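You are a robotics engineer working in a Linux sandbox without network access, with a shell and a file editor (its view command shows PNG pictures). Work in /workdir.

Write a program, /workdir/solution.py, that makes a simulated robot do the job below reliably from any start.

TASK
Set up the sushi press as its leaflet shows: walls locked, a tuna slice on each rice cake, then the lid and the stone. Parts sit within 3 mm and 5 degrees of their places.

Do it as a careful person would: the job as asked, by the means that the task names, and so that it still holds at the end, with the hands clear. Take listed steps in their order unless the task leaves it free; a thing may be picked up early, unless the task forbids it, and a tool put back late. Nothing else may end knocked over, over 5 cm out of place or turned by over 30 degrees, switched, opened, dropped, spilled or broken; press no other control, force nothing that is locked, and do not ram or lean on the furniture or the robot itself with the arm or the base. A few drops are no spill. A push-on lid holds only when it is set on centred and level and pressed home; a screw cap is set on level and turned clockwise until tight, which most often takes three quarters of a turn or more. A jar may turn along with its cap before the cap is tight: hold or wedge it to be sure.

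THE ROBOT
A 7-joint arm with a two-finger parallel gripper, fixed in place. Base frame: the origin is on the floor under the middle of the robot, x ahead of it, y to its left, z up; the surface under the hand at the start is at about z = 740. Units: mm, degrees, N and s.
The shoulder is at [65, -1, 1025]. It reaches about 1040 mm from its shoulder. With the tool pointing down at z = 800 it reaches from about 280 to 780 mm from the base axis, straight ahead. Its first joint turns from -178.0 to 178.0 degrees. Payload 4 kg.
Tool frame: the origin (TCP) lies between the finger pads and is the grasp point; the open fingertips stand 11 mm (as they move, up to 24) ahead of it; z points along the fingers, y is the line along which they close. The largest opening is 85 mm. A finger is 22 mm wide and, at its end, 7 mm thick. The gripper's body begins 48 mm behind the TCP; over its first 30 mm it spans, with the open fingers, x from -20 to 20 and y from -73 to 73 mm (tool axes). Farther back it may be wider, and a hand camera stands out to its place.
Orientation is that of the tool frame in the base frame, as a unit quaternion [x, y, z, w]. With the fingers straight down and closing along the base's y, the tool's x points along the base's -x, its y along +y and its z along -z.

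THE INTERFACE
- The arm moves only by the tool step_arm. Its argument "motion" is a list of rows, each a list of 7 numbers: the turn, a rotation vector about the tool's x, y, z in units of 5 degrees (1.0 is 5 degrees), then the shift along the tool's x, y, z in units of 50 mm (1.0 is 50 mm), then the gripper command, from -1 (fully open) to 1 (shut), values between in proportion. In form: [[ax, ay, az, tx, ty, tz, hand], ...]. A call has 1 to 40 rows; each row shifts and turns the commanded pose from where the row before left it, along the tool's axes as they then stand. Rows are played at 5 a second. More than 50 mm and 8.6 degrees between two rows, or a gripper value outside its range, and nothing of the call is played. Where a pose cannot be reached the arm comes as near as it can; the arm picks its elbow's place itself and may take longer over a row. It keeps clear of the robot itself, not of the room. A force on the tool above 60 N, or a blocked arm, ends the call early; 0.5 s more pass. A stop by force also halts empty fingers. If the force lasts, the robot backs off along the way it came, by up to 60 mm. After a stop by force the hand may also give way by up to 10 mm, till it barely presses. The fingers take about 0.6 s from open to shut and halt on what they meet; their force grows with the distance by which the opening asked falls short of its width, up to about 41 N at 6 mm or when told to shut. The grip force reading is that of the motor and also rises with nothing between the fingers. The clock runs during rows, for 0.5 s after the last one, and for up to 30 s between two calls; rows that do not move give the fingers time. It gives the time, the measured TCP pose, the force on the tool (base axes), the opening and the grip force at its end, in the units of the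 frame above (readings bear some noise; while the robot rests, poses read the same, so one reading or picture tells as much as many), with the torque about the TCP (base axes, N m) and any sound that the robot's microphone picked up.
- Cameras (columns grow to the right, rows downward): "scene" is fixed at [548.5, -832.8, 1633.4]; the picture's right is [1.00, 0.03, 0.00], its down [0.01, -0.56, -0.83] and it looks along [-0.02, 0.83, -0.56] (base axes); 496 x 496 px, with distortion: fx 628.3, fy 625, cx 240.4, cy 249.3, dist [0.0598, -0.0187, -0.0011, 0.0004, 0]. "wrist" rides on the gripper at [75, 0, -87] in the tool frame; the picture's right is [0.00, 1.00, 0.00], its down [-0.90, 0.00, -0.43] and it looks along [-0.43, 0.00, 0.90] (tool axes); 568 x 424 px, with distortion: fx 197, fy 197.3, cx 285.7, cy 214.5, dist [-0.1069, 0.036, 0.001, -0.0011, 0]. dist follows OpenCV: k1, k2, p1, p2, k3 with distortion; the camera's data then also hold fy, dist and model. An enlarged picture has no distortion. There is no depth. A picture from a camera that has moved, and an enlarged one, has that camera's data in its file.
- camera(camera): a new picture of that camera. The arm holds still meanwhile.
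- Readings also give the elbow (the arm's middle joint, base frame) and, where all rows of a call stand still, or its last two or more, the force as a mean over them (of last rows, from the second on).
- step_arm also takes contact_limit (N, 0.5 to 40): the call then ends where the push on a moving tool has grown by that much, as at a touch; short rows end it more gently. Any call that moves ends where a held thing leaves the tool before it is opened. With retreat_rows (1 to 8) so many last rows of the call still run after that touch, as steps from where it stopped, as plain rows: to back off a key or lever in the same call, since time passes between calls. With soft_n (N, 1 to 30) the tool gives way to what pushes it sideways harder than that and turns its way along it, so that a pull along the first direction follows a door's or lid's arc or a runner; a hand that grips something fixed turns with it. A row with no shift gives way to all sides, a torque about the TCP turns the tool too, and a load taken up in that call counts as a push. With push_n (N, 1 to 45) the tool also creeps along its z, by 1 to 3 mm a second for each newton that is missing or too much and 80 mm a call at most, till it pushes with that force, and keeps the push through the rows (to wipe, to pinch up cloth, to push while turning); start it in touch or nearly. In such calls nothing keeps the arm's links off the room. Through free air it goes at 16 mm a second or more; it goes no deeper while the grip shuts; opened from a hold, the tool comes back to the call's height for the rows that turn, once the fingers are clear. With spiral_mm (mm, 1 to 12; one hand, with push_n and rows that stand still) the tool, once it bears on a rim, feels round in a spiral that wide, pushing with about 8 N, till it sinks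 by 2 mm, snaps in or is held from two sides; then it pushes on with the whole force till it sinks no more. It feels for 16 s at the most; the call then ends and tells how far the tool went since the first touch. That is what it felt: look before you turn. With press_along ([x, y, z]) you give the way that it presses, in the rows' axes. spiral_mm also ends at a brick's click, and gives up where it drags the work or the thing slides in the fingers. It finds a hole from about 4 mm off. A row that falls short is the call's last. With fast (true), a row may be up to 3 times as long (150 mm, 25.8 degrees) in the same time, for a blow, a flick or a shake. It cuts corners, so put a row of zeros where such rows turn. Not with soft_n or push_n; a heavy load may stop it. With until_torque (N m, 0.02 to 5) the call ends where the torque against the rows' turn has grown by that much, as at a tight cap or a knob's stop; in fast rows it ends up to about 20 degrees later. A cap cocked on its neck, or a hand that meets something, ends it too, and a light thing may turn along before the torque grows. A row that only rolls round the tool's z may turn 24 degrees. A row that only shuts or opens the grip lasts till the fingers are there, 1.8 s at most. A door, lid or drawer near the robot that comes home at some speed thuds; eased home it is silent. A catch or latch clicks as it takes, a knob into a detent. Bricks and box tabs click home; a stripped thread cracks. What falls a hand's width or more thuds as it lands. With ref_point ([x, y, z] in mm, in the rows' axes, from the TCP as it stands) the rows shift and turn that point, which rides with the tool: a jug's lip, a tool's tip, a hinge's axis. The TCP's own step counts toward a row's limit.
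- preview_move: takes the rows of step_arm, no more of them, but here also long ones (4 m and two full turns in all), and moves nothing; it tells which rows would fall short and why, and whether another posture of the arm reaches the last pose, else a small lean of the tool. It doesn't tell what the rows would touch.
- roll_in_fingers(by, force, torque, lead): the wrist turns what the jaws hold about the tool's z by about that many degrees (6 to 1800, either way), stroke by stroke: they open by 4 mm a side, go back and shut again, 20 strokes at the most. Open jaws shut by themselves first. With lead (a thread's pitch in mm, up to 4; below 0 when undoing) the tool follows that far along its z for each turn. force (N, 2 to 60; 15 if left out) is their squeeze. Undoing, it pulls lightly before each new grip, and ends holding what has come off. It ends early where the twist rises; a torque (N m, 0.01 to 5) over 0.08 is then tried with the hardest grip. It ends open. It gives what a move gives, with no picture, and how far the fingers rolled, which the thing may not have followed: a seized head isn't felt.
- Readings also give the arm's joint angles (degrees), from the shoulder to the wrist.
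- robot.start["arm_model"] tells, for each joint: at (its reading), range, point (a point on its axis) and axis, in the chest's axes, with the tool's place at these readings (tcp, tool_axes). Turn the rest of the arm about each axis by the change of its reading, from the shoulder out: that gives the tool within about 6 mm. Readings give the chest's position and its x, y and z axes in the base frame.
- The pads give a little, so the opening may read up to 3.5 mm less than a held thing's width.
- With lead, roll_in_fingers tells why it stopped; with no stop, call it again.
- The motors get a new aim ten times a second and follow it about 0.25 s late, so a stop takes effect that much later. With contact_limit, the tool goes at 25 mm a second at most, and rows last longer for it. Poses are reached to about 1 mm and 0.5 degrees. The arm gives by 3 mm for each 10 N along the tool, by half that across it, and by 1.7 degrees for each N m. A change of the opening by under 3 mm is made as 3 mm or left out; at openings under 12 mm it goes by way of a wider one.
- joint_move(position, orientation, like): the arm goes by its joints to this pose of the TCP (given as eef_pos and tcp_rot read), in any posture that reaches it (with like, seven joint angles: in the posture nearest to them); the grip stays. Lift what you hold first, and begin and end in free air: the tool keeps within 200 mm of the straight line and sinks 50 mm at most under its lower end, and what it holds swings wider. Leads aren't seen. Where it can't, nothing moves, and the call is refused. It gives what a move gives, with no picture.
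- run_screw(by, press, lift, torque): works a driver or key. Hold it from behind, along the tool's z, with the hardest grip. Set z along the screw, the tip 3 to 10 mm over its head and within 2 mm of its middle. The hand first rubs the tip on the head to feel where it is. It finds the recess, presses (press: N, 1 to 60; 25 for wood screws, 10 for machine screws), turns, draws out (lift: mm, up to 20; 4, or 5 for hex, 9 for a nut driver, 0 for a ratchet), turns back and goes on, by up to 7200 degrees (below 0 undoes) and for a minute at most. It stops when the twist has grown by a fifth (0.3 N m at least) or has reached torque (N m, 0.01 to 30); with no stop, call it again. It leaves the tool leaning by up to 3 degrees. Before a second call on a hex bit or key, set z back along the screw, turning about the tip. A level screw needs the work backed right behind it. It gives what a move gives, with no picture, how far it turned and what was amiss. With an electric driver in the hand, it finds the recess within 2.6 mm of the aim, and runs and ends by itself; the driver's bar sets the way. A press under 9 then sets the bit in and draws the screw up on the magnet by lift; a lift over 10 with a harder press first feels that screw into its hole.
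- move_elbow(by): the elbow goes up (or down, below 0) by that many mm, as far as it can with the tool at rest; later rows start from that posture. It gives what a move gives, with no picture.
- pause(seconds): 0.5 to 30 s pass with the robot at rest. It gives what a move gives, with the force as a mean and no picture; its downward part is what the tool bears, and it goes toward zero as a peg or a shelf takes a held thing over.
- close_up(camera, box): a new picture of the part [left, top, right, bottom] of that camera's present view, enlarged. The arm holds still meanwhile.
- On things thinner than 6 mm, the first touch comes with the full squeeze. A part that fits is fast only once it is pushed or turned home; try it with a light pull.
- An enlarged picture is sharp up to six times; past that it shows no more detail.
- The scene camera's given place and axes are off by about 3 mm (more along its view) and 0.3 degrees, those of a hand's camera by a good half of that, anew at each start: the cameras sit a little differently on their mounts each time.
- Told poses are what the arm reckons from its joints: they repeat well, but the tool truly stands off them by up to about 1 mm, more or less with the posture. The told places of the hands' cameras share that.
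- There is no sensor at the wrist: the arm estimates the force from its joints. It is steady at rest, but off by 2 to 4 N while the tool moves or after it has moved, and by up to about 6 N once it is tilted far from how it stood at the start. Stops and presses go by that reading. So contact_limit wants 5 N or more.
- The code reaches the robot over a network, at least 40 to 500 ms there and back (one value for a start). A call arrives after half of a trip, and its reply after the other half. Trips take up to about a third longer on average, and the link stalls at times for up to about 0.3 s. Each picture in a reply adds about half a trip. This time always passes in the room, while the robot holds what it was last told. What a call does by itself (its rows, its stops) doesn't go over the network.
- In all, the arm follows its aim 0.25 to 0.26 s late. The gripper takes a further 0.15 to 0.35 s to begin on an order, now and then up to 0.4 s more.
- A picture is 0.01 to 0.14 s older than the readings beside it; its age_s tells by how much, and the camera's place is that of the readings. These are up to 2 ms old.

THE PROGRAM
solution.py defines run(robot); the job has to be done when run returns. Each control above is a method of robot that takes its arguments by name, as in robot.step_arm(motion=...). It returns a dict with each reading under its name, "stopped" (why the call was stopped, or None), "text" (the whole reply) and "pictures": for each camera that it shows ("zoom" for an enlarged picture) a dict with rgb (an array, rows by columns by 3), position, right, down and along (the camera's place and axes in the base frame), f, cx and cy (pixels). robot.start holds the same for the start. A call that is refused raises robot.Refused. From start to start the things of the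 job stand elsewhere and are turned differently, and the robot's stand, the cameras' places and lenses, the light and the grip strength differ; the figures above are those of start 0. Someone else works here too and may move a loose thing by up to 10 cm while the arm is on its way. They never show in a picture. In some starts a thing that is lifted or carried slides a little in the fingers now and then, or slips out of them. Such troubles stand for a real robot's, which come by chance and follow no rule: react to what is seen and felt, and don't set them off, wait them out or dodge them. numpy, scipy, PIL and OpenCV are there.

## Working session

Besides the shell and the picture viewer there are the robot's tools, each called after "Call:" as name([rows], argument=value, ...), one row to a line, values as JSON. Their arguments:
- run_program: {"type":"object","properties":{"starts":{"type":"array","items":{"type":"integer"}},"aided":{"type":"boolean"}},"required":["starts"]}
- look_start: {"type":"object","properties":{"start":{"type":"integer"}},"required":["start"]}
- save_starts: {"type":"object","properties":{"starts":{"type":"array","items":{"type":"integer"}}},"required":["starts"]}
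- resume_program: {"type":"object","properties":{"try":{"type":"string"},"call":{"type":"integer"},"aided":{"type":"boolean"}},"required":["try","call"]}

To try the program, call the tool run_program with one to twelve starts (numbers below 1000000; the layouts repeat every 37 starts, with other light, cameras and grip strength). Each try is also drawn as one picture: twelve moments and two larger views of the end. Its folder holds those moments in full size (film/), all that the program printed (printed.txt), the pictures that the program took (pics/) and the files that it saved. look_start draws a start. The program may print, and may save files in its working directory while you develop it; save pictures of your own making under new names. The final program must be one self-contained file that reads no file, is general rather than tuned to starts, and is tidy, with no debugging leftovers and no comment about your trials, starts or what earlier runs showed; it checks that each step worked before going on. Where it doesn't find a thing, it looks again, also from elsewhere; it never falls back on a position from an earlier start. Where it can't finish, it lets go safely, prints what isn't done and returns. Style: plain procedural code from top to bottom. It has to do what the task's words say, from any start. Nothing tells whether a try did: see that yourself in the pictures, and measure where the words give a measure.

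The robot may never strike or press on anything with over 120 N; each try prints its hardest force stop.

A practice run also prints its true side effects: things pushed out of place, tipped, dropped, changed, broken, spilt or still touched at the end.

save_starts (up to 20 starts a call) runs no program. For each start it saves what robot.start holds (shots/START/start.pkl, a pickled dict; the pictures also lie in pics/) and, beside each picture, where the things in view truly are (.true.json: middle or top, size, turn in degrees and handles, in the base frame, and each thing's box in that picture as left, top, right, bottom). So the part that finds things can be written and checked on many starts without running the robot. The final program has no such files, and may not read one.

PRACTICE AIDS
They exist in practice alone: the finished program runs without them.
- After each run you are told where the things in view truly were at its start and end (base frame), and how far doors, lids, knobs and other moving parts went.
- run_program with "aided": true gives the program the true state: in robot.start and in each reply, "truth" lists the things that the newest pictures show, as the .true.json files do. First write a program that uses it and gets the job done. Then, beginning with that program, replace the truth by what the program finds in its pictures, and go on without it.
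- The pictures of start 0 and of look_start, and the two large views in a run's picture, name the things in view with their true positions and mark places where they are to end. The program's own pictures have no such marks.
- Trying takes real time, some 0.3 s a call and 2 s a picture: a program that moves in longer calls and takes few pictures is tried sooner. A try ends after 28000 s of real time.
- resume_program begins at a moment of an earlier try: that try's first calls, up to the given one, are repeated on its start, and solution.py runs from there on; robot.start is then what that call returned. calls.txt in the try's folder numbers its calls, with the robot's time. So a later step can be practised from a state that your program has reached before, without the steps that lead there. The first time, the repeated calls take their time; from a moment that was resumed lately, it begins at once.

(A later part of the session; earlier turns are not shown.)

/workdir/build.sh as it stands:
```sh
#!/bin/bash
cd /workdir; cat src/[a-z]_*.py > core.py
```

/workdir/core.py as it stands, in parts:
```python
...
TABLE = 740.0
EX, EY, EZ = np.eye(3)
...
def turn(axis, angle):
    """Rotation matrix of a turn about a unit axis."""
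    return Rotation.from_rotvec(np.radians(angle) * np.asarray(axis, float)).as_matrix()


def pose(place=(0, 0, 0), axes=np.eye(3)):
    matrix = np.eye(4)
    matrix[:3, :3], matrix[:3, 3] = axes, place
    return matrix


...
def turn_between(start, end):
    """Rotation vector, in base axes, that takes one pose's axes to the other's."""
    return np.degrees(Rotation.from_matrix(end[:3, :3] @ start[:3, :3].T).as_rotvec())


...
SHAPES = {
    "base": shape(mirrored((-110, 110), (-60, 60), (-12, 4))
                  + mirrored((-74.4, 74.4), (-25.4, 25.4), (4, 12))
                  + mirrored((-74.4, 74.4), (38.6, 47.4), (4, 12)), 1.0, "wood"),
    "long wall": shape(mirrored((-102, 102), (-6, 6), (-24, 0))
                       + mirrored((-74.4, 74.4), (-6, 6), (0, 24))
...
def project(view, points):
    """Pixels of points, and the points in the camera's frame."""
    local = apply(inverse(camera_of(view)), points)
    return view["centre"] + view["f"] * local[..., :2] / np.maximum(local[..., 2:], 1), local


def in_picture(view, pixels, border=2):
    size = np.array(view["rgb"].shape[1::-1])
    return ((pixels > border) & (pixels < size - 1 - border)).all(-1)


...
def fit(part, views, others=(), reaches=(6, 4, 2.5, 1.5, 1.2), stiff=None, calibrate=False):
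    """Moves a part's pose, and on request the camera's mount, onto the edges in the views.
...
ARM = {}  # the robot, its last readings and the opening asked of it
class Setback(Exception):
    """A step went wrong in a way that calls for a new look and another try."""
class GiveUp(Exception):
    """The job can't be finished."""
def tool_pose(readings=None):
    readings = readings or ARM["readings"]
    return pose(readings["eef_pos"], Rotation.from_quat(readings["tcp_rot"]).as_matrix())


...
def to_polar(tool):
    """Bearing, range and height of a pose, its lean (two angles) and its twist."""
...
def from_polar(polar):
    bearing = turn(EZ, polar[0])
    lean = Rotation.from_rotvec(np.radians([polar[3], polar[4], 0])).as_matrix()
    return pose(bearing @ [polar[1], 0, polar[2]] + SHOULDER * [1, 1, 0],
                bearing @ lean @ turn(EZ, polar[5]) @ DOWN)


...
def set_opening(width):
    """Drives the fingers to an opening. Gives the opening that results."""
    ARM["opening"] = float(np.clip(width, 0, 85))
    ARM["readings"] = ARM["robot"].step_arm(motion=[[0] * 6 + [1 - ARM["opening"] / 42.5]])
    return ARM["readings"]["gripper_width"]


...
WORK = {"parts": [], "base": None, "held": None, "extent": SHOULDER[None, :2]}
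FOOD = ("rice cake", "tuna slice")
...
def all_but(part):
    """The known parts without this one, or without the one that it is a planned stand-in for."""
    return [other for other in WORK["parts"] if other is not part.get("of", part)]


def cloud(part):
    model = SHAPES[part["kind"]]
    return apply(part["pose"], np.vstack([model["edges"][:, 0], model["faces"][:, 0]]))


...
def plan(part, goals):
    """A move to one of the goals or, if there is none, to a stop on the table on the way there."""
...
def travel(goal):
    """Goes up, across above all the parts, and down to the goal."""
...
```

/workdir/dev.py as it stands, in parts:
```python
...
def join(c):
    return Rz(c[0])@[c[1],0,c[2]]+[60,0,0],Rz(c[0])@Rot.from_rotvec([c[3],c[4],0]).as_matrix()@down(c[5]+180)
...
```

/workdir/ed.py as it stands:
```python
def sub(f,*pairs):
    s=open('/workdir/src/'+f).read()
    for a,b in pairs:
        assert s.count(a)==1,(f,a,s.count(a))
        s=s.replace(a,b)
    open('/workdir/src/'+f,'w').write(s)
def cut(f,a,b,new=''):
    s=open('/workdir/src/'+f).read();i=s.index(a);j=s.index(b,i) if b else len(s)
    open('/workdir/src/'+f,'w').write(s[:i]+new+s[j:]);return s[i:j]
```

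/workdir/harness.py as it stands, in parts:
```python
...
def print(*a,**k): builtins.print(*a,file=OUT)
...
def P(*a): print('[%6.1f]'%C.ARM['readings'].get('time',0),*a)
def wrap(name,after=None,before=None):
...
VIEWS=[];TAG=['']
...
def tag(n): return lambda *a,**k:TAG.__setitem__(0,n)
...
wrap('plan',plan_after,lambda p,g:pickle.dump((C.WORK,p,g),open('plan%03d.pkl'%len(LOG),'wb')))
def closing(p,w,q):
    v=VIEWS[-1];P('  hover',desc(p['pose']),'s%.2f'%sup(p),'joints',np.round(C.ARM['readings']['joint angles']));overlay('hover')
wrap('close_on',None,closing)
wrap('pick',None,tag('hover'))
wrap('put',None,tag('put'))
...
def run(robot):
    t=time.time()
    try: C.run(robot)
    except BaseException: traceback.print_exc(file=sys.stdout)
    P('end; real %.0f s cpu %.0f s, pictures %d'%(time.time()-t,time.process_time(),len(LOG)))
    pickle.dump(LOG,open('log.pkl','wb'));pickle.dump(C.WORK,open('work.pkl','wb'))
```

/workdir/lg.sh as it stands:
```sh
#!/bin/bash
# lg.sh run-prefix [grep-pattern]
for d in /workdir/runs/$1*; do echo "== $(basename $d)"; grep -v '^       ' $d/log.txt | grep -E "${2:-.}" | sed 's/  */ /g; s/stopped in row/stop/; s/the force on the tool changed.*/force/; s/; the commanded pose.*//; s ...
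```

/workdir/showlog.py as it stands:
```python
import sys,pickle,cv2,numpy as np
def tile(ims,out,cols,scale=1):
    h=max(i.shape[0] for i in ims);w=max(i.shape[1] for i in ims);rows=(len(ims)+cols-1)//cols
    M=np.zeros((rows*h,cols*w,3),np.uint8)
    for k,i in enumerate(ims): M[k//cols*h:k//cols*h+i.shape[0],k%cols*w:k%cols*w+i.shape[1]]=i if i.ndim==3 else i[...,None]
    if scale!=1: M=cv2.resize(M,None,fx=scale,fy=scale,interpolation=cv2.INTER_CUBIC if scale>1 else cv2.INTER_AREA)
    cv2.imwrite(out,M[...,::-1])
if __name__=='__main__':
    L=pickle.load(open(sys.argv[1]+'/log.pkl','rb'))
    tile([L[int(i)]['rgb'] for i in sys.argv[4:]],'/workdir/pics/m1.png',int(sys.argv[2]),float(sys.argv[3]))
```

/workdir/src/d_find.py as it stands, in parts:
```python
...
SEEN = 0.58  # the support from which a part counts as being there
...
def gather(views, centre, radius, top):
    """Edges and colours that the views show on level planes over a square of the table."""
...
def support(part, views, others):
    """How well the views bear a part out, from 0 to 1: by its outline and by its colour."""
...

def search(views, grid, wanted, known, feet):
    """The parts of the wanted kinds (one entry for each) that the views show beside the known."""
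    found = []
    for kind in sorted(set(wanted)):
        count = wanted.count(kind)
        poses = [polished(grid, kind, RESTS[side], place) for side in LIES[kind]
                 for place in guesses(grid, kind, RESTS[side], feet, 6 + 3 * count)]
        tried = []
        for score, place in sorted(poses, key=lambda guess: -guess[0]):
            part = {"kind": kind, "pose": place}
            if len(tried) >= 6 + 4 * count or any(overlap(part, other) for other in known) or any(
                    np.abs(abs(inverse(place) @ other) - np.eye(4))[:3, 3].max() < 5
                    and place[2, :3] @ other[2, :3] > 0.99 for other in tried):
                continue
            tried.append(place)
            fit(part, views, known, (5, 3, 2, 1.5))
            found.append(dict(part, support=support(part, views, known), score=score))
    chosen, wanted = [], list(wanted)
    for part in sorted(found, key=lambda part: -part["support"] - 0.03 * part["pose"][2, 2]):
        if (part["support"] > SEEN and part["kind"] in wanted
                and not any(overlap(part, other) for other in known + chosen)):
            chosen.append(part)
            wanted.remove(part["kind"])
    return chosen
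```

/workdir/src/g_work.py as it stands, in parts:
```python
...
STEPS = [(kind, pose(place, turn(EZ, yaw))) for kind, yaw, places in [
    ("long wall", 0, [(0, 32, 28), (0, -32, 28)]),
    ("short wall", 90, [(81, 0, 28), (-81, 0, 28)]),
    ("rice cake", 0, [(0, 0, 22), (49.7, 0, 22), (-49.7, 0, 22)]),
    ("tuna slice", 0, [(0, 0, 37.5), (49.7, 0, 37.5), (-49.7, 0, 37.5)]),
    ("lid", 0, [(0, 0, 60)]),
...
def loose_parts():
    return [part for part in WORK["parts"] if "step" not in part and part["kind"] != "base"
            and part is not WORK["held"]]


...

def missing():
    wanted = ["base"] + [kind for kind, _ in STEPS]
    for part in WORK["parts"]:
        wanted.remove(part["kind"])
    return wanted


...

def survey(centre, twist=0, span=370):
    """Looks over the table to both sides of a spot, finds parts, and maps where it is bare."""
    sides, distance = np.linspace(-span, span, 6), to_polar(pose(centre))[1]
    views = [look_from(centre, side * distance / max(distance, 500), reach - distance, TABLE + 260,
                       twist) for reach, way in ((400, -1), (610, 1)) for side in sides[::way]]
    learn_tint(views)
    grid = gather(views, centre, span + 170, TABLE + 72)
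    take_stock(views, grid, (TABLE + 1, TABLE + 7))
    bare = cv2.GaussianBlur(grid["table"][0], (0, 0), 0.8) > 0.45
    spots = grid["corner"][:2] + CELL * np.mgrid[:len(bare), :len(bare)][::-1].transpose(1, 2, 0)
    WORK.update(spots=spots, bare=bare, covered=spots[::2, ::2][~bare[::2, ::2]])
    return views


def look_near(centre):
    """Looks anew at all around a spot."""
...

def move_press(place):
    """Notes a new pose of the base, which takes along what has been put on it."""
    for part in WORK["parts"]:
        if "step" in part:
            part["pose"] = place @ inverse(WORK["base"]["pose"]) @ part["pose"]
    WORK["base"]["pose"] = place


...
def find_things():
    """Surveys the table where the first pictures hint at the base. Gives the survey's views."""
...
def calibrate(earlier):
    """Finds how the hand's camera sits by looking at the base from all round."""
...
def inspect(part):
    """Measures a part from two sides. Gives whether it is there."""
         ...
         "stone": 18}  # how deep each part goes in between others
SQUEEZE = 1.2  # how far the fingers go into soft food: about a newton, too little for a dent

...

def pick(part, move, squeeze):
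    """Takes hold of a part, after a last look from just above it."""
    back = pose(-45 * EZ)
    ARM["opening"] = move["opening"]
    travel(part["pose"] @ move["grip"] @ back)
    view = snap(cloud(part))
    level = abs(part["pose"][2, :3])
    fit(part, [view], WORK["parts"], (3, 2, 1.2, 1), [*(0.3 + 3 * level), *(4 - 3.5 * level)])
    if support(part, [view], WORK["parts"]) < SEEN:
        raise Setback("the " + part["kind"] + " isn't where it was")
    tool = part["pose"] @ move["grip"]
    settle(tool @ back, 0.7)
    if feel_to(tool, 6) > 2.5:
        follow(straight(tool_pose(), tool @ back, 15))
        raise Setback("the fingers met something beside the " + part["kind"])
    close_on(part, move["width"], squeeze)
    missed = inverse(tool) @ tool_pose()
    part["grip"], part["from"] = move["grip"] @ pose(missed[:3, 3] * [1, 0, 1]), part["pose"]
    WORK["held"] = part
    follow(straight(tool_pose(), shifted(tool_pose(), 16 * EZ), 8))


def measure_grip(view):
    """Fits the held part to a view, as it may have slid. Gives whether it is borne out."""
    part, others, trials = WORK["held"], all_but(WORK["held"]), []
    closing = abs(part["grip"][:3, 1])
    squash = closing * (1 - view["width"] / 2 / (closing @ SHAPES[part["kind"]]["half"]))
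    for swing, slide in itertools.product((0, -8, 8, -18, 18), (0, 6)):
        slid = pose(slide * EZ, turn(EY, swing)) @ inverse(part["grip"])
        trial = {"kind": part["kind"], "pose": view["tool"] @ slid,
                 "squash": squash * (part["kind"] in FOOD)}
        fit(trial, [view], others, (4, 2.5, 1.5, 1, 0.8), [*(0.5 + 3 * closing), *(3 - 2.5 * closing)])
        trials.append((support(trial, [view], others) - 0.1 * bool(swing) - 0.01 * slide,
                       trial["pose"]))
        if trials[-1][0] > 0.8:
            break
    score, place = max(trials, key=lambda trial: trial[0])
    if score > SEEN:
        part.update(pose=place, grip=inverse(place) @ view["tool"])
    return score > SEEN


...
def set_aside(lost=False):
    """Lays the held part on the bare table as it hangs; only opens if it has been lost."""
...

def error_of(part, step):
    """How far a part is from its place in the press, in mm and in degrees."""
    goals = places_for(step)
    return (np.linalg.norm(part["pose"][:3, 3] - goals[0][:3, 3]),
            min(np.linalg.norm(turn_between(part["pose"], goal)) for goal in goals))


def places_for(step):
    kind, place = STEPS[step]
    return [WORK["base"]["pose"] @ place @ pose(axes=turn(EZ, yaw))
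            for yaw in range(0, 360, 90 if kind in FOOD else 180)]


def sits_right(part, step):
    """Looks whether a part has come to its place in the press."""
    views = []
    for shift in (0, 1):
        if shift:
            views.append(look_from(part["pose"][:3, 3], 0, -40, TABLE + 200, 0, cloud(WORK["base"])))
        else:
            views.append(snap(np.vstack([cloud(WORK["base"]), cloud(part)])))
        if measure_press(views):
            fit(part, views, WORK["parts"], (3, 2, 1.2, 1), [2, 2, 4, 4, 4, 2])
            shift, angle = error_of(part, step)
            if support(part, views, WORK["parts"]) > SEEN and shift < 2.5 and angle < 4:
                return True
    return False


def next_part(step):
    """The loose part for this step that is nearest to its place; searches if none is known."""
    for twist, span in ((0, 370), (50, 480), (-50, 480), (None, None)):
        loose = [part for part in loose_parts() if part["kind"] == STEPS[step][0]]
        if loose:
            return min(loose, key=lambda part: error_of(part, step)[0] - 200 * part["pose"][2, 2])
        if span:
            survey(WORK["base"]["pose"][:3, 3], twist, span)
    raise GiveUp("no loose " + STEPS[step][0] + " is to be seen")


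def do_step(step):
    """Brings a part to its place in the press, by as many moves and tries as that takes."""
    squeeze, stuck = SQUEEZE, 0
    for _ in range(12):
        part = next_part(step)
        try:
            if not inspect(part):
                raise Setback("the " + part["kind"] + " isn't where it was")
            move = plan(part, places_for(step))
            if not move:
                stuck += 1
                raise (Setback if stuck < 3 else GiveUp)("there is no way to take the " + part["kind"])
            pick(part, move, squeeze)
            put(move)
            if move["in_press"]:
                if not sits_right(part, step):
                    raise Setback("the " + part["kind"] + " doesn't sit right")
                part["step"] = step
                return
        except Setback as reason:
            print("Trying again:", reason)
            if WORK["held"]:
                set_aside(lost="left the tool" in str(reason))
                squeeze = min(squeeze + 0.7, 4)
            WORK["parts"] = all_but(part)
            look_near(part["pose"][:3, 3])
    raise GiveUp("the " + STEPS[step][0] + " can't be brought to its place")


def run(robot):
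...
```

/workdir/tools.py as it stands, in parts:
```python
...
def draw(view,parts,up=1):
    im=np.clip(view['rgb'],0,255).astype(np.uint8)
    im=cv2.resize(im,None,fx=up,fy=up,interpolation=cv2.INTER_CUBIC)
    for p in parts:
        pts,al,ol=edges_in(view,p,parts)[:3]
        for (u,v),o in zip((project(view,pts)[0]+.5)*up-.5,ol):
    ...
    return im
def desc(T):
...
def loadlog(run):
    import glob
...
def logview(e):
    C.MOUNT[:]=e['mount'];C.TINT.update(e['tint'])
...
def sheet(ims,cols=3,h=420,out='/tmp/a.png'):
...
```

```bash
cd /workdir
python3 - <<'EOF'
from tools import *
L=loadlog('015_start1')
idx=[i for i,e in enumerate(L) if e['tag']=='near'];print(idx)
put=[i for i,e in enumerate(L) if e['tag']=='put'];print(put)
ims=[cv2.imread(glob)[...,::-1] for glob in ['runs/015_start1/o%03d_near.jpg'%i for i in idx[-4:-1]]]
import glob
for i in put[6:9]+put[-3:-2]:
    ims.append(cv2.imread(glob.glob('runs/015_start1/o%03d_*.jpg'%i)[0])[...,::-1])
for f in sorted(glob.glob('runs/015_start1/o*_sits.jpg'))[-2:]: ims.append(cv2.imread(f)[...,::-1])
sheet(ims,3,400)
EOF
```

```text
[45, 46, 47, 48, 54, 55, 56, 57, 73, 74, 75, 76]
[23, 28, 33, 38, 43, 44, 52, 53, 61, 66, 71, 72]
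```

View /tmp/a.png

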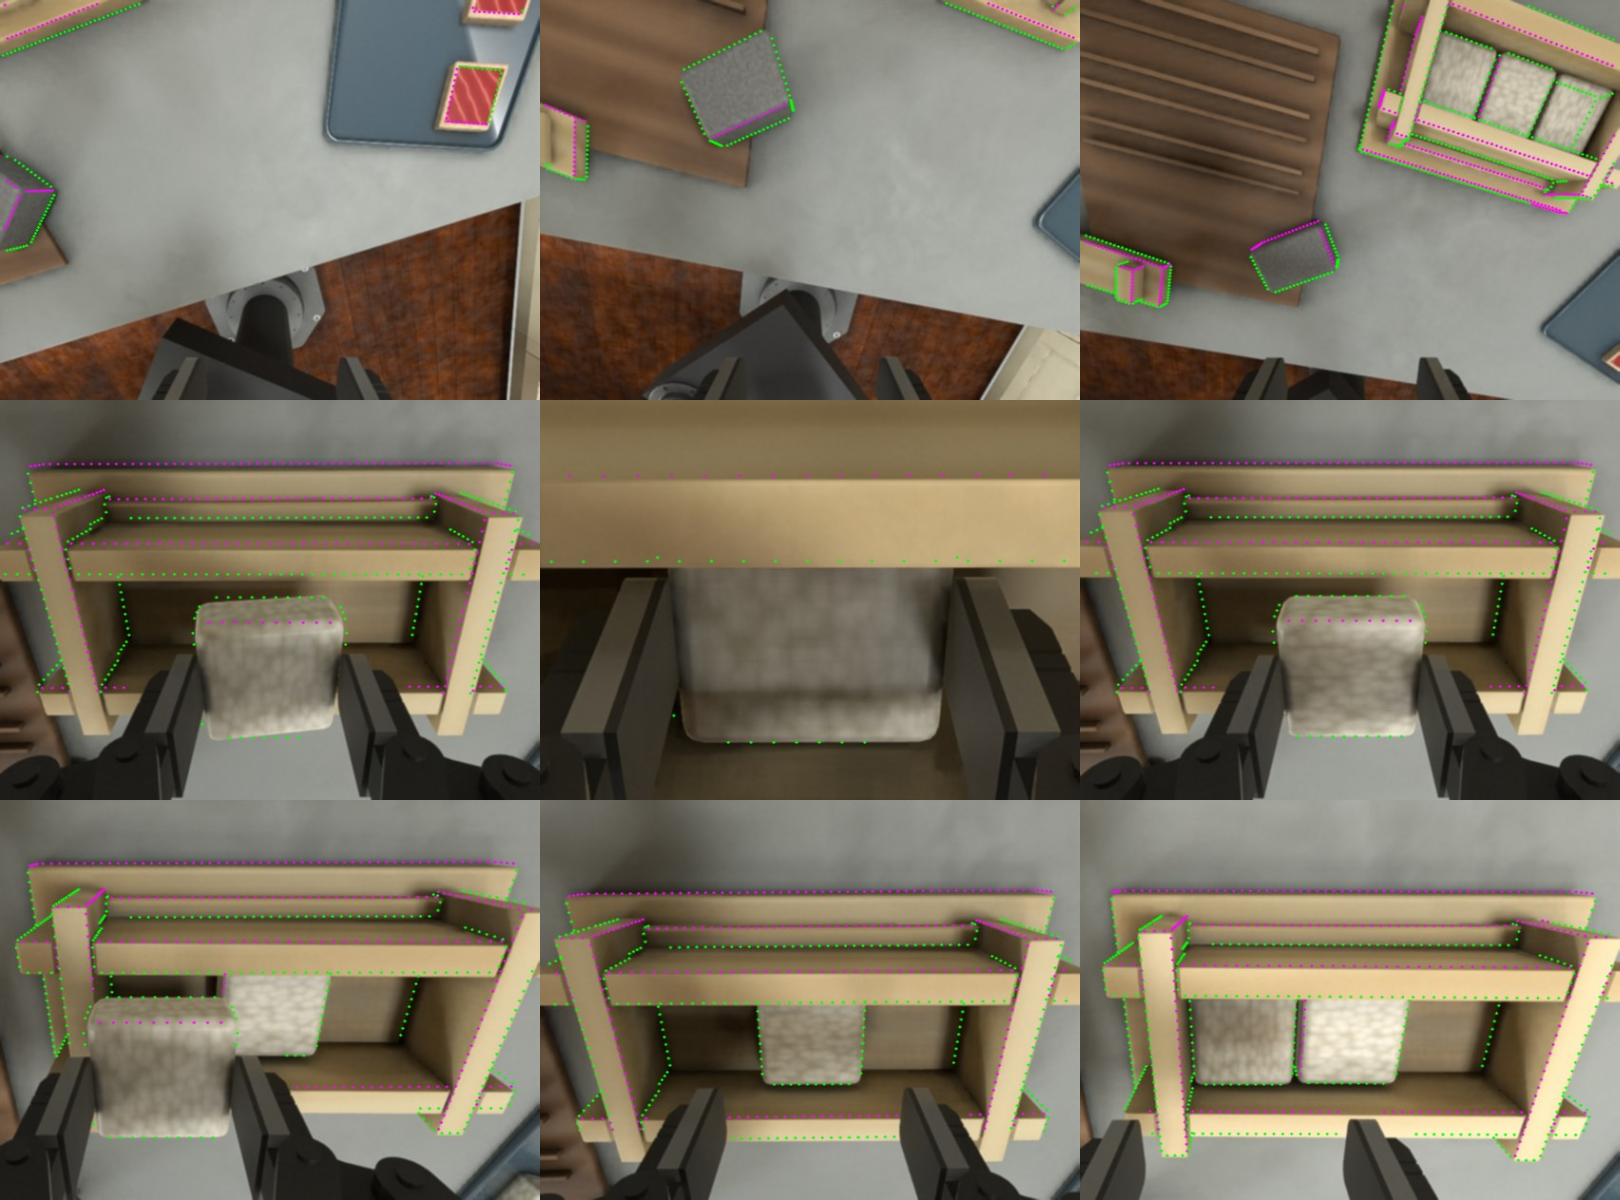

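```bash
cd /workdir && python3 - <<'EOF'
from ed import *
cut('g_work.py','SQUEEZE = ','def pick(','''# How far the fingers go into soft food, stage by stage: a few newtons, too little for a dent.
SQUEEZE = {"rice cake": (-1.6, 2.6), "tuna slice": (1.45,)}


def close_on(kind, width, more):
    """Grips a part: wood and stone firmly, food lightly, by so much more than at the first try."""
    if kind not in FOOD:
        if abs(set_opening(0) + 1 - width) > 3.2:
            raise Setback("the fingers didn't close on the " + kind)
        return
    for _ in range(4):
        for depth in SQUEEZE[kind]:
            set_opening(width - depth - more)
        ARM["readings"] = ARM["robot"].pause(seconds=0.8)
        if -2.8 < ARM["readings"]["gripper_width"] - ARM["opening"] < 1.15:
            return
        set_opening(width + 8)
    raise Setback("the fingers didn't close on the " + kind)


''')
sub('g_work.py',('def pick(part, move, squeeze):','def pick(part, move, more):'),('close_on(part, move["width"], squeeze)','close_on(part["kind"], move["width"], more)'),
('''[*(0.5 + 3 * closing), *(3 - 2.5 * closing)])''','''[*turns, *(3 - 2.5 * closing)])'''),
('''    for swing, slide in itertools.product(''','''    turns = [3.5] * 3 if part["kind"] in FOOD else 0.5 + 3 * closing
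    for swing, slide in itertools.product('''))
sub('d_find.py',('def search(views, grid, wanted, known, feet):\n    """The parts of the wanted kinds (one entry for each) that the views show beside the known."""',
'''def search(views, grid, wanted, known, feet, likely=()):
    """The parts of the wanted kinds (one entry for each) that the views show beside the known.

    likely holds kinds and poses that are tried whatever the grid shows.
    """'''),
('''        tried = []
        for score, place in sorted(poses, key=lambda guess: -guess[0]):
''','''        poses += [(1, place) for name, place in likely if name == kind]
        tried = []
        for score, place in sorted(poses, key=lambda guess: -guess[0]):
'''),('''            if len(tried) >= 6 + 4 * count or any(''','''            if len(tried) >= 6 + 4 * count + len(likely) or any('''))
err=cut('g_work.py','def error_of(','def sits_right')
cut('g_work.py','def missing():','def survey(','''def places_for(step):
    kind, place = STEPS[step]
    return [WORK["base"]["pose"] @ place @ pose(axes=turn(EZ, yaw))
            for yaw in range(0, 360, 90 if kind in FOOD else 180)]


def in_place(part, step):
    """Whether a part, as measured, is where this step wants it."""
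    goals = places_for(step)
    return (part["kind"] == STEPS[step][0]
            and np.linalg.norm(part["pose"][:3, 3] - goals[0][:3, 3]) < 2.7
            and min(np.linalg.norm(turn_between(part["pose"], goal)) for goal in goals) < 4.5)


def open_steps():
    return sorted(set(range(len(STEPS))) - {part.get("step") for part in WORK["parts"]})


def missing():
    wanted = ["base"] + [kind for kind, _ in STEPS]
    for part in WORK["parts"]:
        wanted.remove(part["kind"])
    return wanted


def take_stock(views, grid, feet):
    """Forgets the loose parts that aren't where they were, and searches for all that are missing."""
    for part in loose_parts():
        if sum(in_picture(view, project(view, part["pose"][:3, 3])[0], 40) for view in views) >= 2:
            trial, others = dict(part), all_but(part)
            fit(trial, views, others, (3, 2, 1.5), [3] * 6)
            if support(trial, views, others) < SEEN:
                WORK["parts"] = others
    likely = []
    if WORK["base"]:
        likely = [(STEPS[step][0], places_for(step)[0]) for step in open_steps()[:1]]
        likely += [(kind, WORK["base"]["pose"] @ pose((x, 0, foot + SHAPES[kind]["half"][2])))
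                   for kind in FOOD for foot in (12, 32) for x in range(-50, 51, 10)]
    WORK["parts"] += search(views, grid, missing(), WORK["parts"], feet, likely)
    if WORK["parts"]:
        hull = ConvexHull(np.vstack([WORK["extent"]] + [cloud(part)[:, :2] for part in WORK["parts"]]))
        WORK.update(extent=hull.points[hull.vertices], fence=hull.equations)


''')
sub('g_work.py',('''            shift, angle = error_of(part, step)
            if support(part, views, WORK["parts"]) > SEEN and shift < 2.5 and angle < 4:
''','''            if support(part, views, WORK["parts"]) > SEEN and in_place(part, step):
'''),('''def move_press(place):''','''def look_again(centre):
    """Looks round a spot and then, while a part is missing, at the press and all over the table."""
    look_near(centre)
    if missing():
        look_near(WORK["base"]["pose"][:3, 3])
    for twist, span in ((0, 370), (50, 480)):
        if missing():
            survey(WORK["base"]["pose"][:3, 3], twist, span)


def move_press(place):'''))
cut('g_work.py','def next_part(',None,'''def next_part(step):
    """The loose part for this step: one that lies in the press, or else the handiest."""
    kind, goal = STEPS[step][0], places_for(step)[0]
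    if all(part["kind"] != kind for part in loose_parts()):
        look_again(goal[:3, 3])
    loose = [part for part in loose_parts() if part["kind"] == kind]
    if not loose:
        raise GiveUp("no loose " + kind + " is to be seen")
    gaps = [np.linalg.norm(part["pose"][:3, 3] - goal[:3, 3]) for part in loose]
    return loose[np.argmin([gap - 200 * max(part["pose"][2, 2], 2 * (gap < 110))
                            for part, gap in zip(loose, gaps)])]


def do_step(step):
    """Brings a part to its place in the press, by as many moves and tries as that takes."""
    more, stuck = 0, 0
    for _ in range(12):
        part = next_part(step)
        try:
            if not inspect(part):
                raise Setback("the " + part["kind"] + " isn't where it was")
            for other in open_steps():
                if in_place(part, other):
                    part["step"] = other
                    return
            move = plan(part, places_for(step))
            if not move:
                stuck += 1
                raise (Setback if stuck < 3 else GiveUp)("there is no way to take the " + part["kind"])
            pick(part, move, more)
            put(move)
            if move["in_press"]:
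                if not sits_right(part, step):
                    raise Setback("the " + part["kind"] + " doesn't sit right")
                part["step"] = step
                return
        except Setback as reason:
            print("Trying again:", reason)
            if WORK["held"]:
                set_aside(lost="left the tool" in str(reason))
                more = min(more + 0.4, 2)
            WORK["parts"] = all_but(part)
            look_again(part["pose"][:3, 3])
    raise GiveUp("the " + STEPS[step][0] + " can't be brought to its place")


def run(robot):
    ARM.update(robot=robot, readings=robot.start, opening=85.0)
    try:
        calibrate(find_things())
        while open_steps():
            do_step(open_steps()[0])
    except (GiveUp, Setback, robot.Refused) as reason:
        print("Stopped:", reason)
        print("Not done:", ", ".join(STEPS[step][0] for step in open_steps()))
    if WORK["held"]:
        set_aside()
    here = to_polar(tool_pose())
    travel(from_polar([here[0], 420, TABLE + 260, 0, 0, 0]))
''')
s=open('harness.py').read()
s=s.replace('''def closing(p,w,q):
    v=VIEWS[-1];''','''CUR=[None]
def closing(k,w,q):
    p=CUR[0];v=VIEWS[-1];''').replace("wrap('pick',None,tag('hover'))","wrap('pick',None,lambda p,*a:(tag('hover')(),CUR.__setitem__(0,p)))")
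s=s.replace("    P('end; real","    P('end; open',C.open_steps());P('end; real")
open('harness.py','w').write(s)
EOF
./build.sh; cat > t8.py <<'EOF'
from tools import *
import time
L=loadlog('015_start1');W=pickle.load(open('runs/015_start1/work.pkl','rb'))
V=[logview(e) for e in L[73:77]]
C.WORK.update(W);C.WORK['parts']=L[76]['after']['parts'];C.WORK['base']=[p for p in C.WORK['parts'] if p['kind']=='base'][0]
t=time.time();G=gather(V,np.array([356,265,751.]),240,860);print(missing())
take_stock(V,G,TABLE + np.array([1, 7, 16, 24, 34, 44, 54, 64]));print(missing(),time.time()-t);p=C.WORK['parts'][-1];print(desc(p['pose']),p['support'])
EOF
python3 t8.py
```

```text
['rice cake']
[] 1.467513084411621
[510.77 356.73 774.45] yaw 132.55 tilt 0.35 0.9554610901001445
```

Call:
run_program(starts=[1,0])

```text
start 1: the program ran to its end; ended at 423 s after 306 calls; force stops 0; side effects: none; picture: runs/018_start1/film.png
truly, at the start (base frame, mm): press base middle [476.0, 390.0, 752.0], turned -48.0 degrees; long press wall middle [294.0, 577.0, 772.0], turned -47.0 degrees; short press wall middle [188.0, 559.0, 772.0], turned -47.0 degrees; long press wall middle [261.0, 546.0, 772.0], turned -47.0 degrees; short press wall middle [269.0, 472.0, 772.0], turned -47.0 degrees; rice cake middle [494.0, 118.0, 754.0], turned -66.0 degrees; tuna slice middle [527.0, 46.0, 749.0], turned -66.0 degrees; rice cake middle [560.0, 148.0, 754.0], turned -66.0 degrees; tuna slice middle [593.0, 75.0, 749.0], turned -66.0 degrees; rice cake middle [625.0, 178.0, 754.0], turned -66.0 degrees; tuna slice middle [658.0, 105.0, 749.0], turned -66.0 degrees; press lid middle [61.0, 507.0, 765.0], turned 125.0 degrees; press stone middle [254.0, 390.0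, 770.0], turned -14.0 degrees; draining board middle [221.0, 509.0, 747.0], turned -47.0 degrees; grinder nut middle [13.0, 734.0, 893.0], turned -45.0 degrees; grinder head middle [13.0, 734.0, 865.0], turned -45.0 degrees
truly, at the end (base frame, mm): press base middle [477.0, 391.0, 752.0], turned -48.0 degrees; long press wall middle [501.0, 413.0, 780.0], turned -48.0 degrees; short press wall middle [532.0, 331.0, 780.0], turned -138.0 degrees; long press wall middle [454.0, 370.0, 780.0], turned -48.0 degrees; short press wall middle [423.0, 452.0, 780.0], turned -138.0 degrees; press lid middle [477.0, 392.0, 812.0], turned 133.0 degrees; press stone middle [477.0, 392.0, 833.0], turned 132.0 degrees; draining board middle [221.0, 509.0, 747.0], turned -47.0 degrees; sushi plate middle [576.0, 112.0, 744.0], turned -66.0 degrees

start 0: the program ran to its end; ended at 444 s after 276 calls; force stops 0; side effects: none; picture: runs/018_start0/film.png
truly, at the start (base frame, mm): press base middle [359.0, 315.0, 752.0], turned -129.0 degrees; long press wall middle [259.0, 648.0, 772.0], turned -45.0 degrees; short press wall middle [150.0, 608.0, 770.0], turned 128.0 degrees; long press wall middle [270.0, 541.0, 772.0], turned -46.0 degrees; short press wall middle [433.0, 511.0, 746.0], turned 114.0 degrees; rice cake middle [491.0, 114.0, 754.0], turned -41.0 degrees; tuna slice middle [551.0, 62.0, 749.0], turned -41.0 degrees; rice cake middle [538.0, 168.0, 754.0], turned -41.0 degrees; tuna slice middle [598.0, 116.0, 749.0], turned -41.0 degrees; rice cake middle [585.0, 223.0, 754.0], turned -41.0 degrees; tuna slice middle [645.0, 171.0, 749.0], turned -41.0 degrees; press lid middle [91.0, 522.0, 765.0], turned -30.0 degrees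; press stone middle [219.0, 358.0, 770.0], turned 100.0 degrees; draining board middle [231.0, 503.0, 747.0], turned -46.0 degrees; grinder nut middle [13.0, 734.0, 893.0], turned -45.0 degrees; grinder head middle [13.0, 734.0, 865.0], turned -45.0 degrees
truly, at the end (base frame, mm): press base middle [359.0, 314.0, 752.0], turned -129.0 degrees; long press wall middle [384.0, 295.0, 780.0], turned -130.0 degrees; short press wall middle [411.0, 377.0, 780.0], turned -39.0 degrees; long press wall middle [335.0, 335.0, 780.0], turned -130.0 degrees; short press wall middle [583.0, 373.0, 790.0], turned 123.0 degrees; rice cake middle [491.0, 114.0, 754.0], turned -41.0 degrees; tuna slice middle [551.0, 62.0, 749.0], turned -41.0 degrees; rice cake middle [538.0, 168.0, 754.0], turned -41.0 degrees; tuna slice middle [598.0, 116.0, 749.0], turned -41.0 degrees; rice cake middle [585.0, 223.0, 754.0], turned -41.0 degrees; tuna slice middle [645.0, 171.0, 749.0], turned -41.0 degrees; press lid middle [89.0, 519.0, 765.0], turned -31.0 degrees; press stone middle [215.0, 354.0, 770.0], turned 99.0 degrees; sushi plate middle [568.0, 142.0, 744.0], turned -41.0 degrees; draining board middle [229.0, 499.0, 747.0], turned -47.0 degrees
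[152] Trying again: stopped in row 25: the held thing left the tool; the commanded pose is now t
[189] Trying again: stopped in row 12: the held thing left the tool; the commanded pose is now t
[250] Trying again: the short wall isn't where it was
[304] Trying again: the short wall doesn't go into its place
[416] Trying again: the short wall isn't where it was
[439] Trying again: the short wall isn't where it was
[439] Stopped: harness limit
[439] Not done: short wall, rice cake, rice cake, rice cake, tuna slice, tuna slice, tuna slice,
```

```bash
cd /workdir && ./lg.sh 018 'SITS|Trying|Stopped|end;|Error|File'
```

```text
== 018_start0
[ 97.4] SITS 0 long wall True rel [ 0.67 31.99 28.01] rot [0.07 0.02 0.11] s0.96
[ 127.3] SITS 1 long wall True rel [ 0.34 -31.28 27.99] rot [ 0.05 0.16 -0.11] s0.96
Trying again: stop 25: the held thing left the tool
Trying again: stop 12: the held thing left the tool
Trying again: the short wall isn't where it was
Trying again: the short wall doesn't go into its place
[ 367.2] SITS 2 short wall True rel [81.27 -0.84 28.2 ] rot [-0.04 0.12 89.9 ] s0.94
Trying again: the short wall isn't where it was
Trying again: the short wall isn't where it was
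Stopped: harness limit
[ 443.6] end; open [3, 4, 5, 6, 7, 8, 9, 10, 11]
[ 443.6] end; real 364 s cpu 46 s, pictures 90
== 018_start1
[ 93.3] SITS 0 long wall True rel [ 0.48 31.8 28.12] rot [ 0.02 -0. 0.16] s0.95
[ 120.1] SITS 1 long wall True rel [ -0.59 -31.97 28.18] rot [-0.03 0.13 0.06] s0.96
[ 151.7] SITS 2 short wall True rel [81.27 -0.23 28.3 ] rot [ 0.19 0.1 -89.82] s0.92
[ 182.0] SITS 3 short wall True rel [-81.39 -0.55 28.17] rot [ 0.13 0.07 -89.7 ] s0.94
[ 214.0] SITS 4 rice cake True rel [-0.33 -0.04 22.27] rot [ 0.01 -0.01 0.12] s0.91
[ 243.6] SITS 5 rice cake True rel [49.39 -0.24 22.22] rot [-0.01 -0.05 0.26] s0.93
[ 270.9] SITS 6 rice cake True rel [-49.74 -1.16 22. ] rot [ 0. -0.02 -89.96] s0.92
[ 302.8] SITS 7 tuna slice True rel [-0.29 -0.56 37.72] rot [ 0.09 0.03 -0.08] s0.94
[ 332.0] SITS 8 tuna slice True rel [49.78 -1.02 37.61] rot [ 0.05 0.03 -0.63] s0.94
[ 361.2] SITS 9 tuna slice True rel [-49.43 -0.51 37.66] rot [0.03 0.01 0.31] s0.94
[ 388.2] SITS 10 lid True rel [ 0.3 0.34 60.62] rot [ 0.4 -0.03 0.24] s0.83
[ 419.2] SITS 11 stone True rel [ 0.15 -0.63 80.9 ] rot [ 0.06 0.09 179.67] s0.92
[ 423.1] end; open []
[ 423.1] end; real 354 s cpu 29 s, pictures 80
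```

View /workdir/runs/018_start1/film.png

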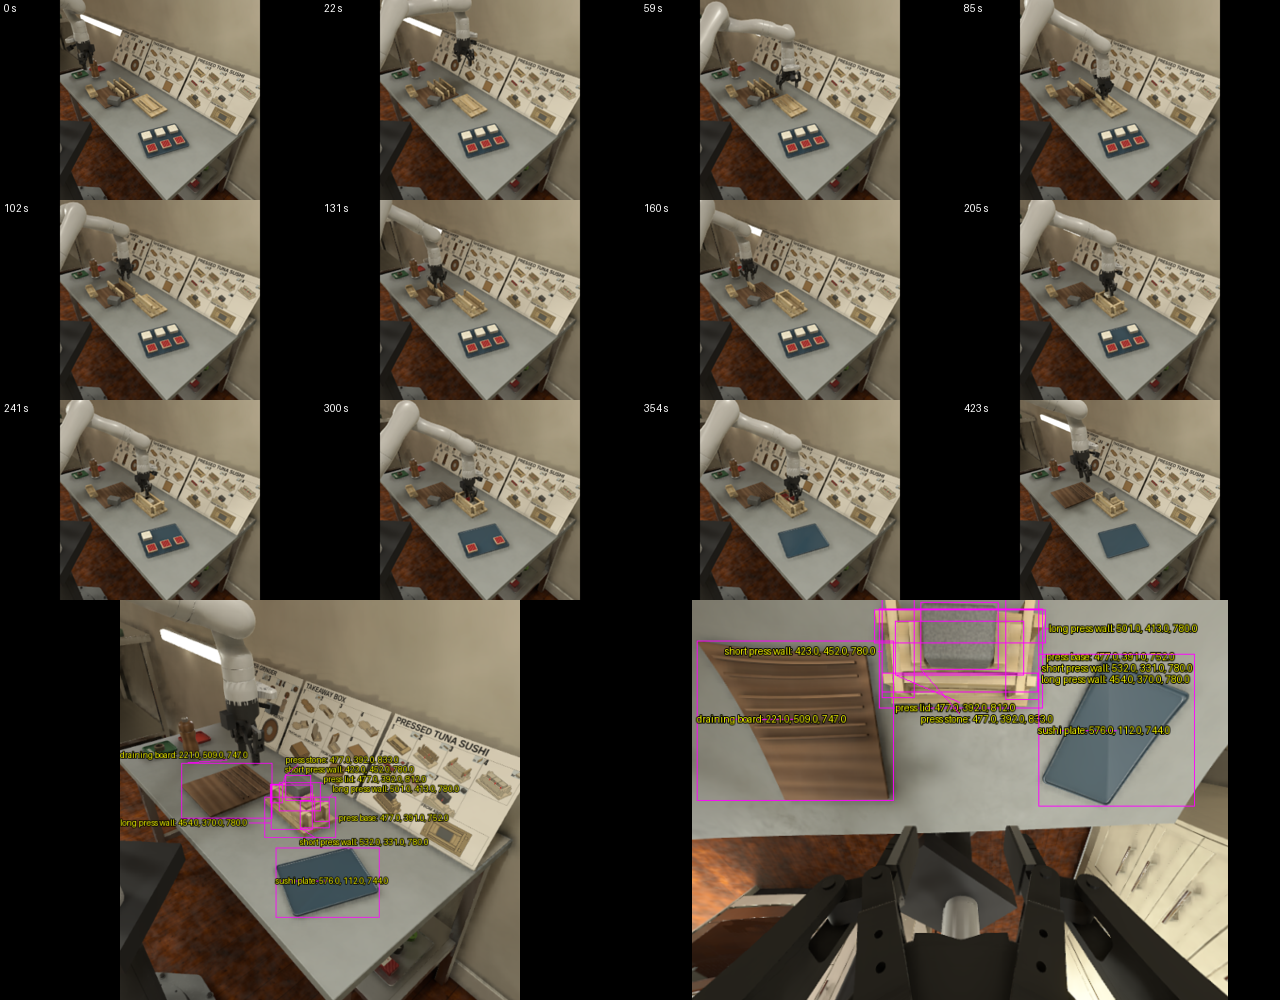

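```bash
cd /workdir && cp core.py backup_v1.py; ./lg.sh 018_start0 | sed -n '4,200p' | grep -v 'press True'
```

```text
[ 72.6] inspect long wall True [270.58 541.63 772.94] yaw 134.34 tilt 0.01 s0.94
[ 72.6] plan True cpu 0.6 cost 2.5 width 12 open 30 release 24 lift 0.0 grip [-0. 0. 26.5] from [ 69. 581. 799. 0. 0. 66.] to [ 51. 433. 806. -0. -0. 0.]
[ 82.2] feel short 0.25 side [-0.34 0.03 -0.25] F [0.1, -0.7, 1.5] 
[ 82.2] hover [270.56 541.83 772.95] yaw 134.23 tilt 0.01 s0.94 
[ 83.5] opening 0 -> 12.1 40.5
[ 89.2] in hand True s0.77 slid(tool) [-0.19 -0.04 0.22] [-0. 0.27 -0. ] w 12.1 f 40.7 
[ 94.7] feel short 3.68 side [-0.3 -0.26 -3.69] F [1.3, 0.2, 0.4] stop 3: force
[ 96.0] opening 24 -> 23.6 0.1
[ 97.4] SITS 0 long wall True rel [ 0.67 31.99 28.01] rot [0.07 0.02 0.11] s0.96
[ 102.5] inspect long wall True [258.82 648.8 772.58] yaw 135.02 tilt 0.00 s0.95
[ 102.5] plan True cpu 0.0 cost 2.5 width 12 open 30 release 24 lift 0.0 grip [-0. 0. 26.5] from [ 73. 679. 799. -0. -0. 62.] to [ 42. 438. 806. -0. 0. 9.]
[ 111.6] feel short 0.02 side [-0.09 -0.32 -0.02] F [1.0, 0.3, 2.0] 
[ 111.6] hover [258.61 648.98 772.58] yaw 134.90 tilt 0.01 s0.95 
[ 112.9] opening 0 -> 12.1 40.9
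[ 119.7] in hand True s0.78 slid(tool) [-1.03 -0.09 0.31] [-0.02 0.12 -0.09] w 12.1 f 40.7 
[ 124.6] feel short 3.55 side [ 0.17 0.09 -3.55] F [-1.0, 0.2, 2.3] stop 3: force
[ 125.8] opening 24 -> 23.6 0.0
[ 127.3] SITS 1 long wall True rel [ 0.34 -31.28 27.99] rot [ 0.05 0.16 -0.11] s0.96
[ 132.0] inspect short wall True [433.39 511.09 746.79] yaw 114.23 tilt 90.00 s0.93
[ 132.0] plan False cpu 1.4 cost 25.5 width 48 open 66 release 60 lift 0.0 grip [-14.78 19.26 0. ] from [ 53. 626. 766. 33. -18. -118.] to [ 36. 632. 805. 21. -48. 24.]
[ 143.0] feel short -0.76 side [0.52 0.14 0.89] F [0.3, 0.2, 0.2] 
[ 143.0] hover [433.45 510.22 746.73] yaw 114.23 tilt 90.00 s0.93 
[ 144.8] opening 0 -> 48.1 40.6
[ 151.5] STOP stop 25: the held thing left the tool
Trying again: stop 25: the held thing left the tool
[ 151.5] in hand False s0.00 slid(tool) [0. 0. 0.] [0. 0. 0.] w 32.0 f 2.2 
[ 153.4] opening 46.0 -> 46.4 0.1
[ 164.2] look_near [565.09 406.85 876.38] cpu 2
[ 164.2] missing []
[ 174.2] inspect short wall True [150.38 607.47 770.6 ] yaw 128.20 tilt 7.48 s0.97
[ 174.2] plan True cpu 0.0 cost 2.8 width 12 open 30 release 24 lift 0.0 grip [-0. 0. 26.5] from [ 82. 616. 797. -6. 5. 46.] to [ 47. 515. 806. 0. 0. 94.]
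[ 183.5] feel short 0.08 side [ 0.09 1.13 -0.21] F [-0.7, 0.7, 0.5] 
[ 183.5] hover [149.9 607.76 770.52] yaw 128.04 tilt 7.48 s0.95 
[ 184.8] opening 0 -> 12.1 41.0
[ 189.1] STOP stop 12: the held thing left the tool
Trying again: stop 12: the held thing left the tool
[ 190.4] opening 14.0 -> 14.0 0.0
[ 201.7] look_near [362.02 448.6 847.69] cpu 3
[ 201.7] missing []
[ 210.2] inspect short wall True [303.27 482.56 761.69] yaw -45.80 tilt 90.00 s0.90
[ 210.2] plan False cpu 3.2 cost 23.2 width 48 open 66 release 60 lift 0.0 grip [-12.99 12.99 0. ] from [ 65. 545. 775. -42. 16. 70.] to [ 37. 638. 803. 18. -41. 23.]
[ 222.4] feel short 0.73 side [ 0.6 -0.46 -0.29] F [1.2, 4.1, 1.7] 
[ 222.4] hover [302.74 483.72 761.42] yaw -45.85 tilt 89.99 s0.91 
[ 224.3] opening 0 -> 48.1 41.3
[ 231.4] in hand True s0.84 slid(tool) [-1.1 -0. 0.14] [ 0.02 -0.16 -0.01] w 48.1 f 38.7 
[ 236.2] feel short 4.43 side [-0.71 -1.06 -4.77] F [0.2, -0.5, 5.7] 
[ 237.7] opening 60 -> 59.6 0.1
[ 244.2] inspect short wall True [579.74 393.85 790.88] yaw -143.89 tilt 90.00 s0.96
[ 244.2] plan True cpu 0.1 cost 11.8 width 12 open 30 release 24 lift 0.0 grip [ 0.9 0. 27.1] from [ 39. 642. 790. -42. -17. 112.] to [ 47. 515. 807. 45. 3. 94.]
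Trying again: the short wall isn't where it was
[ 262.8] look_near [579.48 394.12 790.87] cpu 3
[ 262.8] missing []
[ 270.5] inspect short wall True [584.43 386.86 790.33] yaw 33.62 tilt 90.00 s0.94
[ 270.5] plan True cpu 0.1 cost 11.9 width 12 open 30 release 24 lift 0.0 grip [-0.9 0. 27.1] from [ 39. 640. 789. -41. -19. 115.] to [ 47. 515. 807. 45. 3. 94.]
[ 280.2] feel short -0.80 side [-0.11 0.27 0.92] F [-0.8, 2.1, 0.8] 
[ 280.2] hover [584.81 387.02 790.32] yaw 64.67 tilt 90.00 s0.63 
[ 281.5] opening 0 -> 12.1 40.4
[ 287.6] in hand True s0.67 slid(tool) [ 0.52 -0.05 6.19] [ 0.01 -0. -0.04] w 12.1 f 40.6 
[ 289.0] in hand True s0.67 slid(tool) [-0.28 -0.01 -0.23] [-0. 0.12 -0.01] w 12.1 f 40.5 
[ 295.3] feel short 23.26 side [ 0.39 -0.2 -23.27] F [0.8, 0.1, 0.6] stop 9: force
[ 296.5] in hand True s0.68 slid(tool) [-0.13 0. -0.15] [ 0.01 0.12 -0. ] w 12.1 f 41.1 
[ 302.9] feel short 22.68 side [ 0.07 -0.29 -22.68] F [2.1, 0.7, -0.8] stop 9: force
[ 304.2] in hand True s0.80 slid(tool) [-0.17 -0. 5.49] [ 0.01 0.21 -0.01] w 12.1 f 40.5 
Trying again: the short wall doesn't go into its place
[ 304.2] in hand True s0.77 slid(tool) [ 0.02 -0.01 -0.19] [ 0.01 0.14 -0.02] w 12.1 f 40.5 
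[ 312.0] feel short 0.37 side [-0.25 0.17 -0.37] F [0.9, -1.6, -0.7] 
[ 313.3] opening 26.1 -> 25.6 0.0
[ 324.7] look_near [578.91 391.8 759.39] cpu 3
[ 324.7] missing []
[ 331.4] inspect short wall True [574.44 385.56 764.73] yaw 50.87 tilt 0.00 s0.86
[ 331.4] plan True cpu 0.0 cost 2.7 width 12 open 30 release 24 lift 0.0 grip [-0. 0. 26.5] from [ 37. 643. 791. -0. 0. 14.] to [ 47. 516. 806. -0. -0. 94.]
[ 340.1] feel short -0.63 side [-0.21 -0.06 0.63] F [0.0, 0.5, -0.3] 
[ 340.1] hover [575.08 385.84 764.73] yaw 50.83 tilt 0.00 s0.95 
[ 341.4] opening 0 -> 12.1 41.2
[ 348.2] in hand True s0.80 slid(tool) [ 0.93 -0.05 0.28] [ 0.01 0.08 -0.04] w 12.1 f 40.3 
[ 354.9] feel short 9.60 side [-0.85 -0.52 -9.62] F [0.9, 1.1, 1.2] stop 11: force
[ 356.4] in hand True s0.87 slid(tool) [-0.09 -0. 6.13] [ 0.01 -0.04 -0.03] w 12.1 f 40.0 
[ 357.6] in hand True s0.88 slid(tool) [ 0.41 0.15 -0.24] [0.03 0.12 0.11] w 12.1 f 40.9 
[ 364.4] feel short 3.80 side [-0.23 0.07 -3.8 ] F [0.6, -0.6, 1.3] stop 11: force
[ 365.7] opening 24 -> 23.6 0.1
[ 367.2] SITS 2 short wall True rel [81.27 -0.84 28.2 ] rot [-0.04 0.12 89.9 ] s0.94
[ 373.1] inspect short wall True [497.91 565.36 764.9 ] yaw 103.58 tilt 180.00 s0.96
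[ 373.1] plan False cpu 0.5 cost 23.8 width 12 open 30 release 24 lift 0.0 grip [-13.1 0. -27.1] from [ 51. 707. 792. 36. -28. -128.] to [ 35. 647. 803. 45. -4. 85.]
[ 383.9] feel short -0.84 side [ 0.37 -0.36 0.76] F [2.1, -0.2, 0.5] 
[ 383.9] hover [498.16 564.3 764.86] yaw 103.29 tilt 180.00 s0.95 
[ 385.1] opening 0 -> 12.1 41.5
[ 395.1] in hand True s0.86 slid(tool) [-0.13 -0.14 6.05] [-0.08 -0.83 -0.09] w 12.1 f 40.9 
[ 396.2] in hand True s0.86 slid(tool) [-0.17 -0.02 -0.25] [ 0. -0.25 -0.03] w 12.1 f 40.8 
[ 401.2] feel short 2.83 side [-0.1 -0.88 -2.95] F [1.5, -0.1, 3.0] 
[ 402.9] opening 24 -> 23.6 0.0
[ 410.7] inspect short wall True [581.16 387.34 790.64] yaw -147.28 tilt 90.00 s0.97
[ 410.7] plan True cpu 0.0 cost 11.5 width 12 open 30 release 24 lift 0.0 grip [-7.59 0. 28.13] from [ 39. 653. 798. -52. 7. 82.] to [ 46. 353. 808. -37. -3. -85.]
Trying again: the short wall isn't where it was
[ 427.4] look_near [581.24 387.62 790.63] cpu 3
[ 427.4] missing []
[ 433.6] inspect short wall True [583.38 373.07 791.17] yaw 39.12 tilt 90.00 s0.97
[ 433.6] plan True cpu 0.0 cost 11.5 width 12 open 30 release 24 lift 0.0 grip [ 7.59 0. 28.13] from [ 38. 644. 799. -52. 4. 85.] to [ 46. 353. 808. -37. -3. -85.]
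Trying again: the short wall isn't where it was
Stopped: harness limit
Not done: short wall, rice cake, rice cake, rice cake, tuna slice, tuna slice, tuna slice, lid, stone
[ 443.6] end; open [3, 4, 5, 6, 7, 8, 9, 10, 11]
[ 443.6] end; real 364 s cpu 46 s, pictures 90
```

```bash
cd /workdir && cat > sheet.py <<'EOF'
"""sheet.py run i j k ... : log pictures with the model drawn as it stood afterwards"""
from tools import *
L=loadlog(sys.argv[1]);a=sys.argv[2:]
if not a: print(' '.join('%d:%s'%(i,e['tag']) for i,e in enumerate(L) if e['tag'] not in('survey','calib','near')));sys.exit()
ims=[]
for k in a:
    i=int(k.rstrip('r'));e=L[i];v=logview(e)
    im=draw(v,[] if k[-1]=='r' else e.get('after',e)['parts']);cv2.putText(im,'%d %s'%(i,e['tag']),(5,22),0,.7,(255,255,0),2);ims.append(im)
sheet(ims,3 if len(ims)>4 else 2,400)
EOF
python3 sheet.py 018_start0
```

```text
0: 1: 20:inspect 21:inspect 22:hover 23:put 24:sits 25:inspect 26:inspect 27:hover 28:put 29:sits 30:inspect 31:inspect 32:hover 33:put 38:inspect 39:inspect 40:hover 45:inspect 46:inspect 47:hover 48:put 49:inspect 50:inspect 51:hover 56:inspect 57:inspect 58:hover 59:put 60:put 61:put 62:put 63:put 68:inspect 69:inspect 70:hover 71:put 72:put 73:put 74:sits 75:inspect 76:inspect 77:hover 78:put 79:put 80:inspect 81:inspect 82:hover 87:inspect 88:inspect 89:hover
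```

```bash
cd /workdir && python3 sheet.py 018_start0 50 51 58 59 62 71 72 78 82
```

```text
(no output)
```

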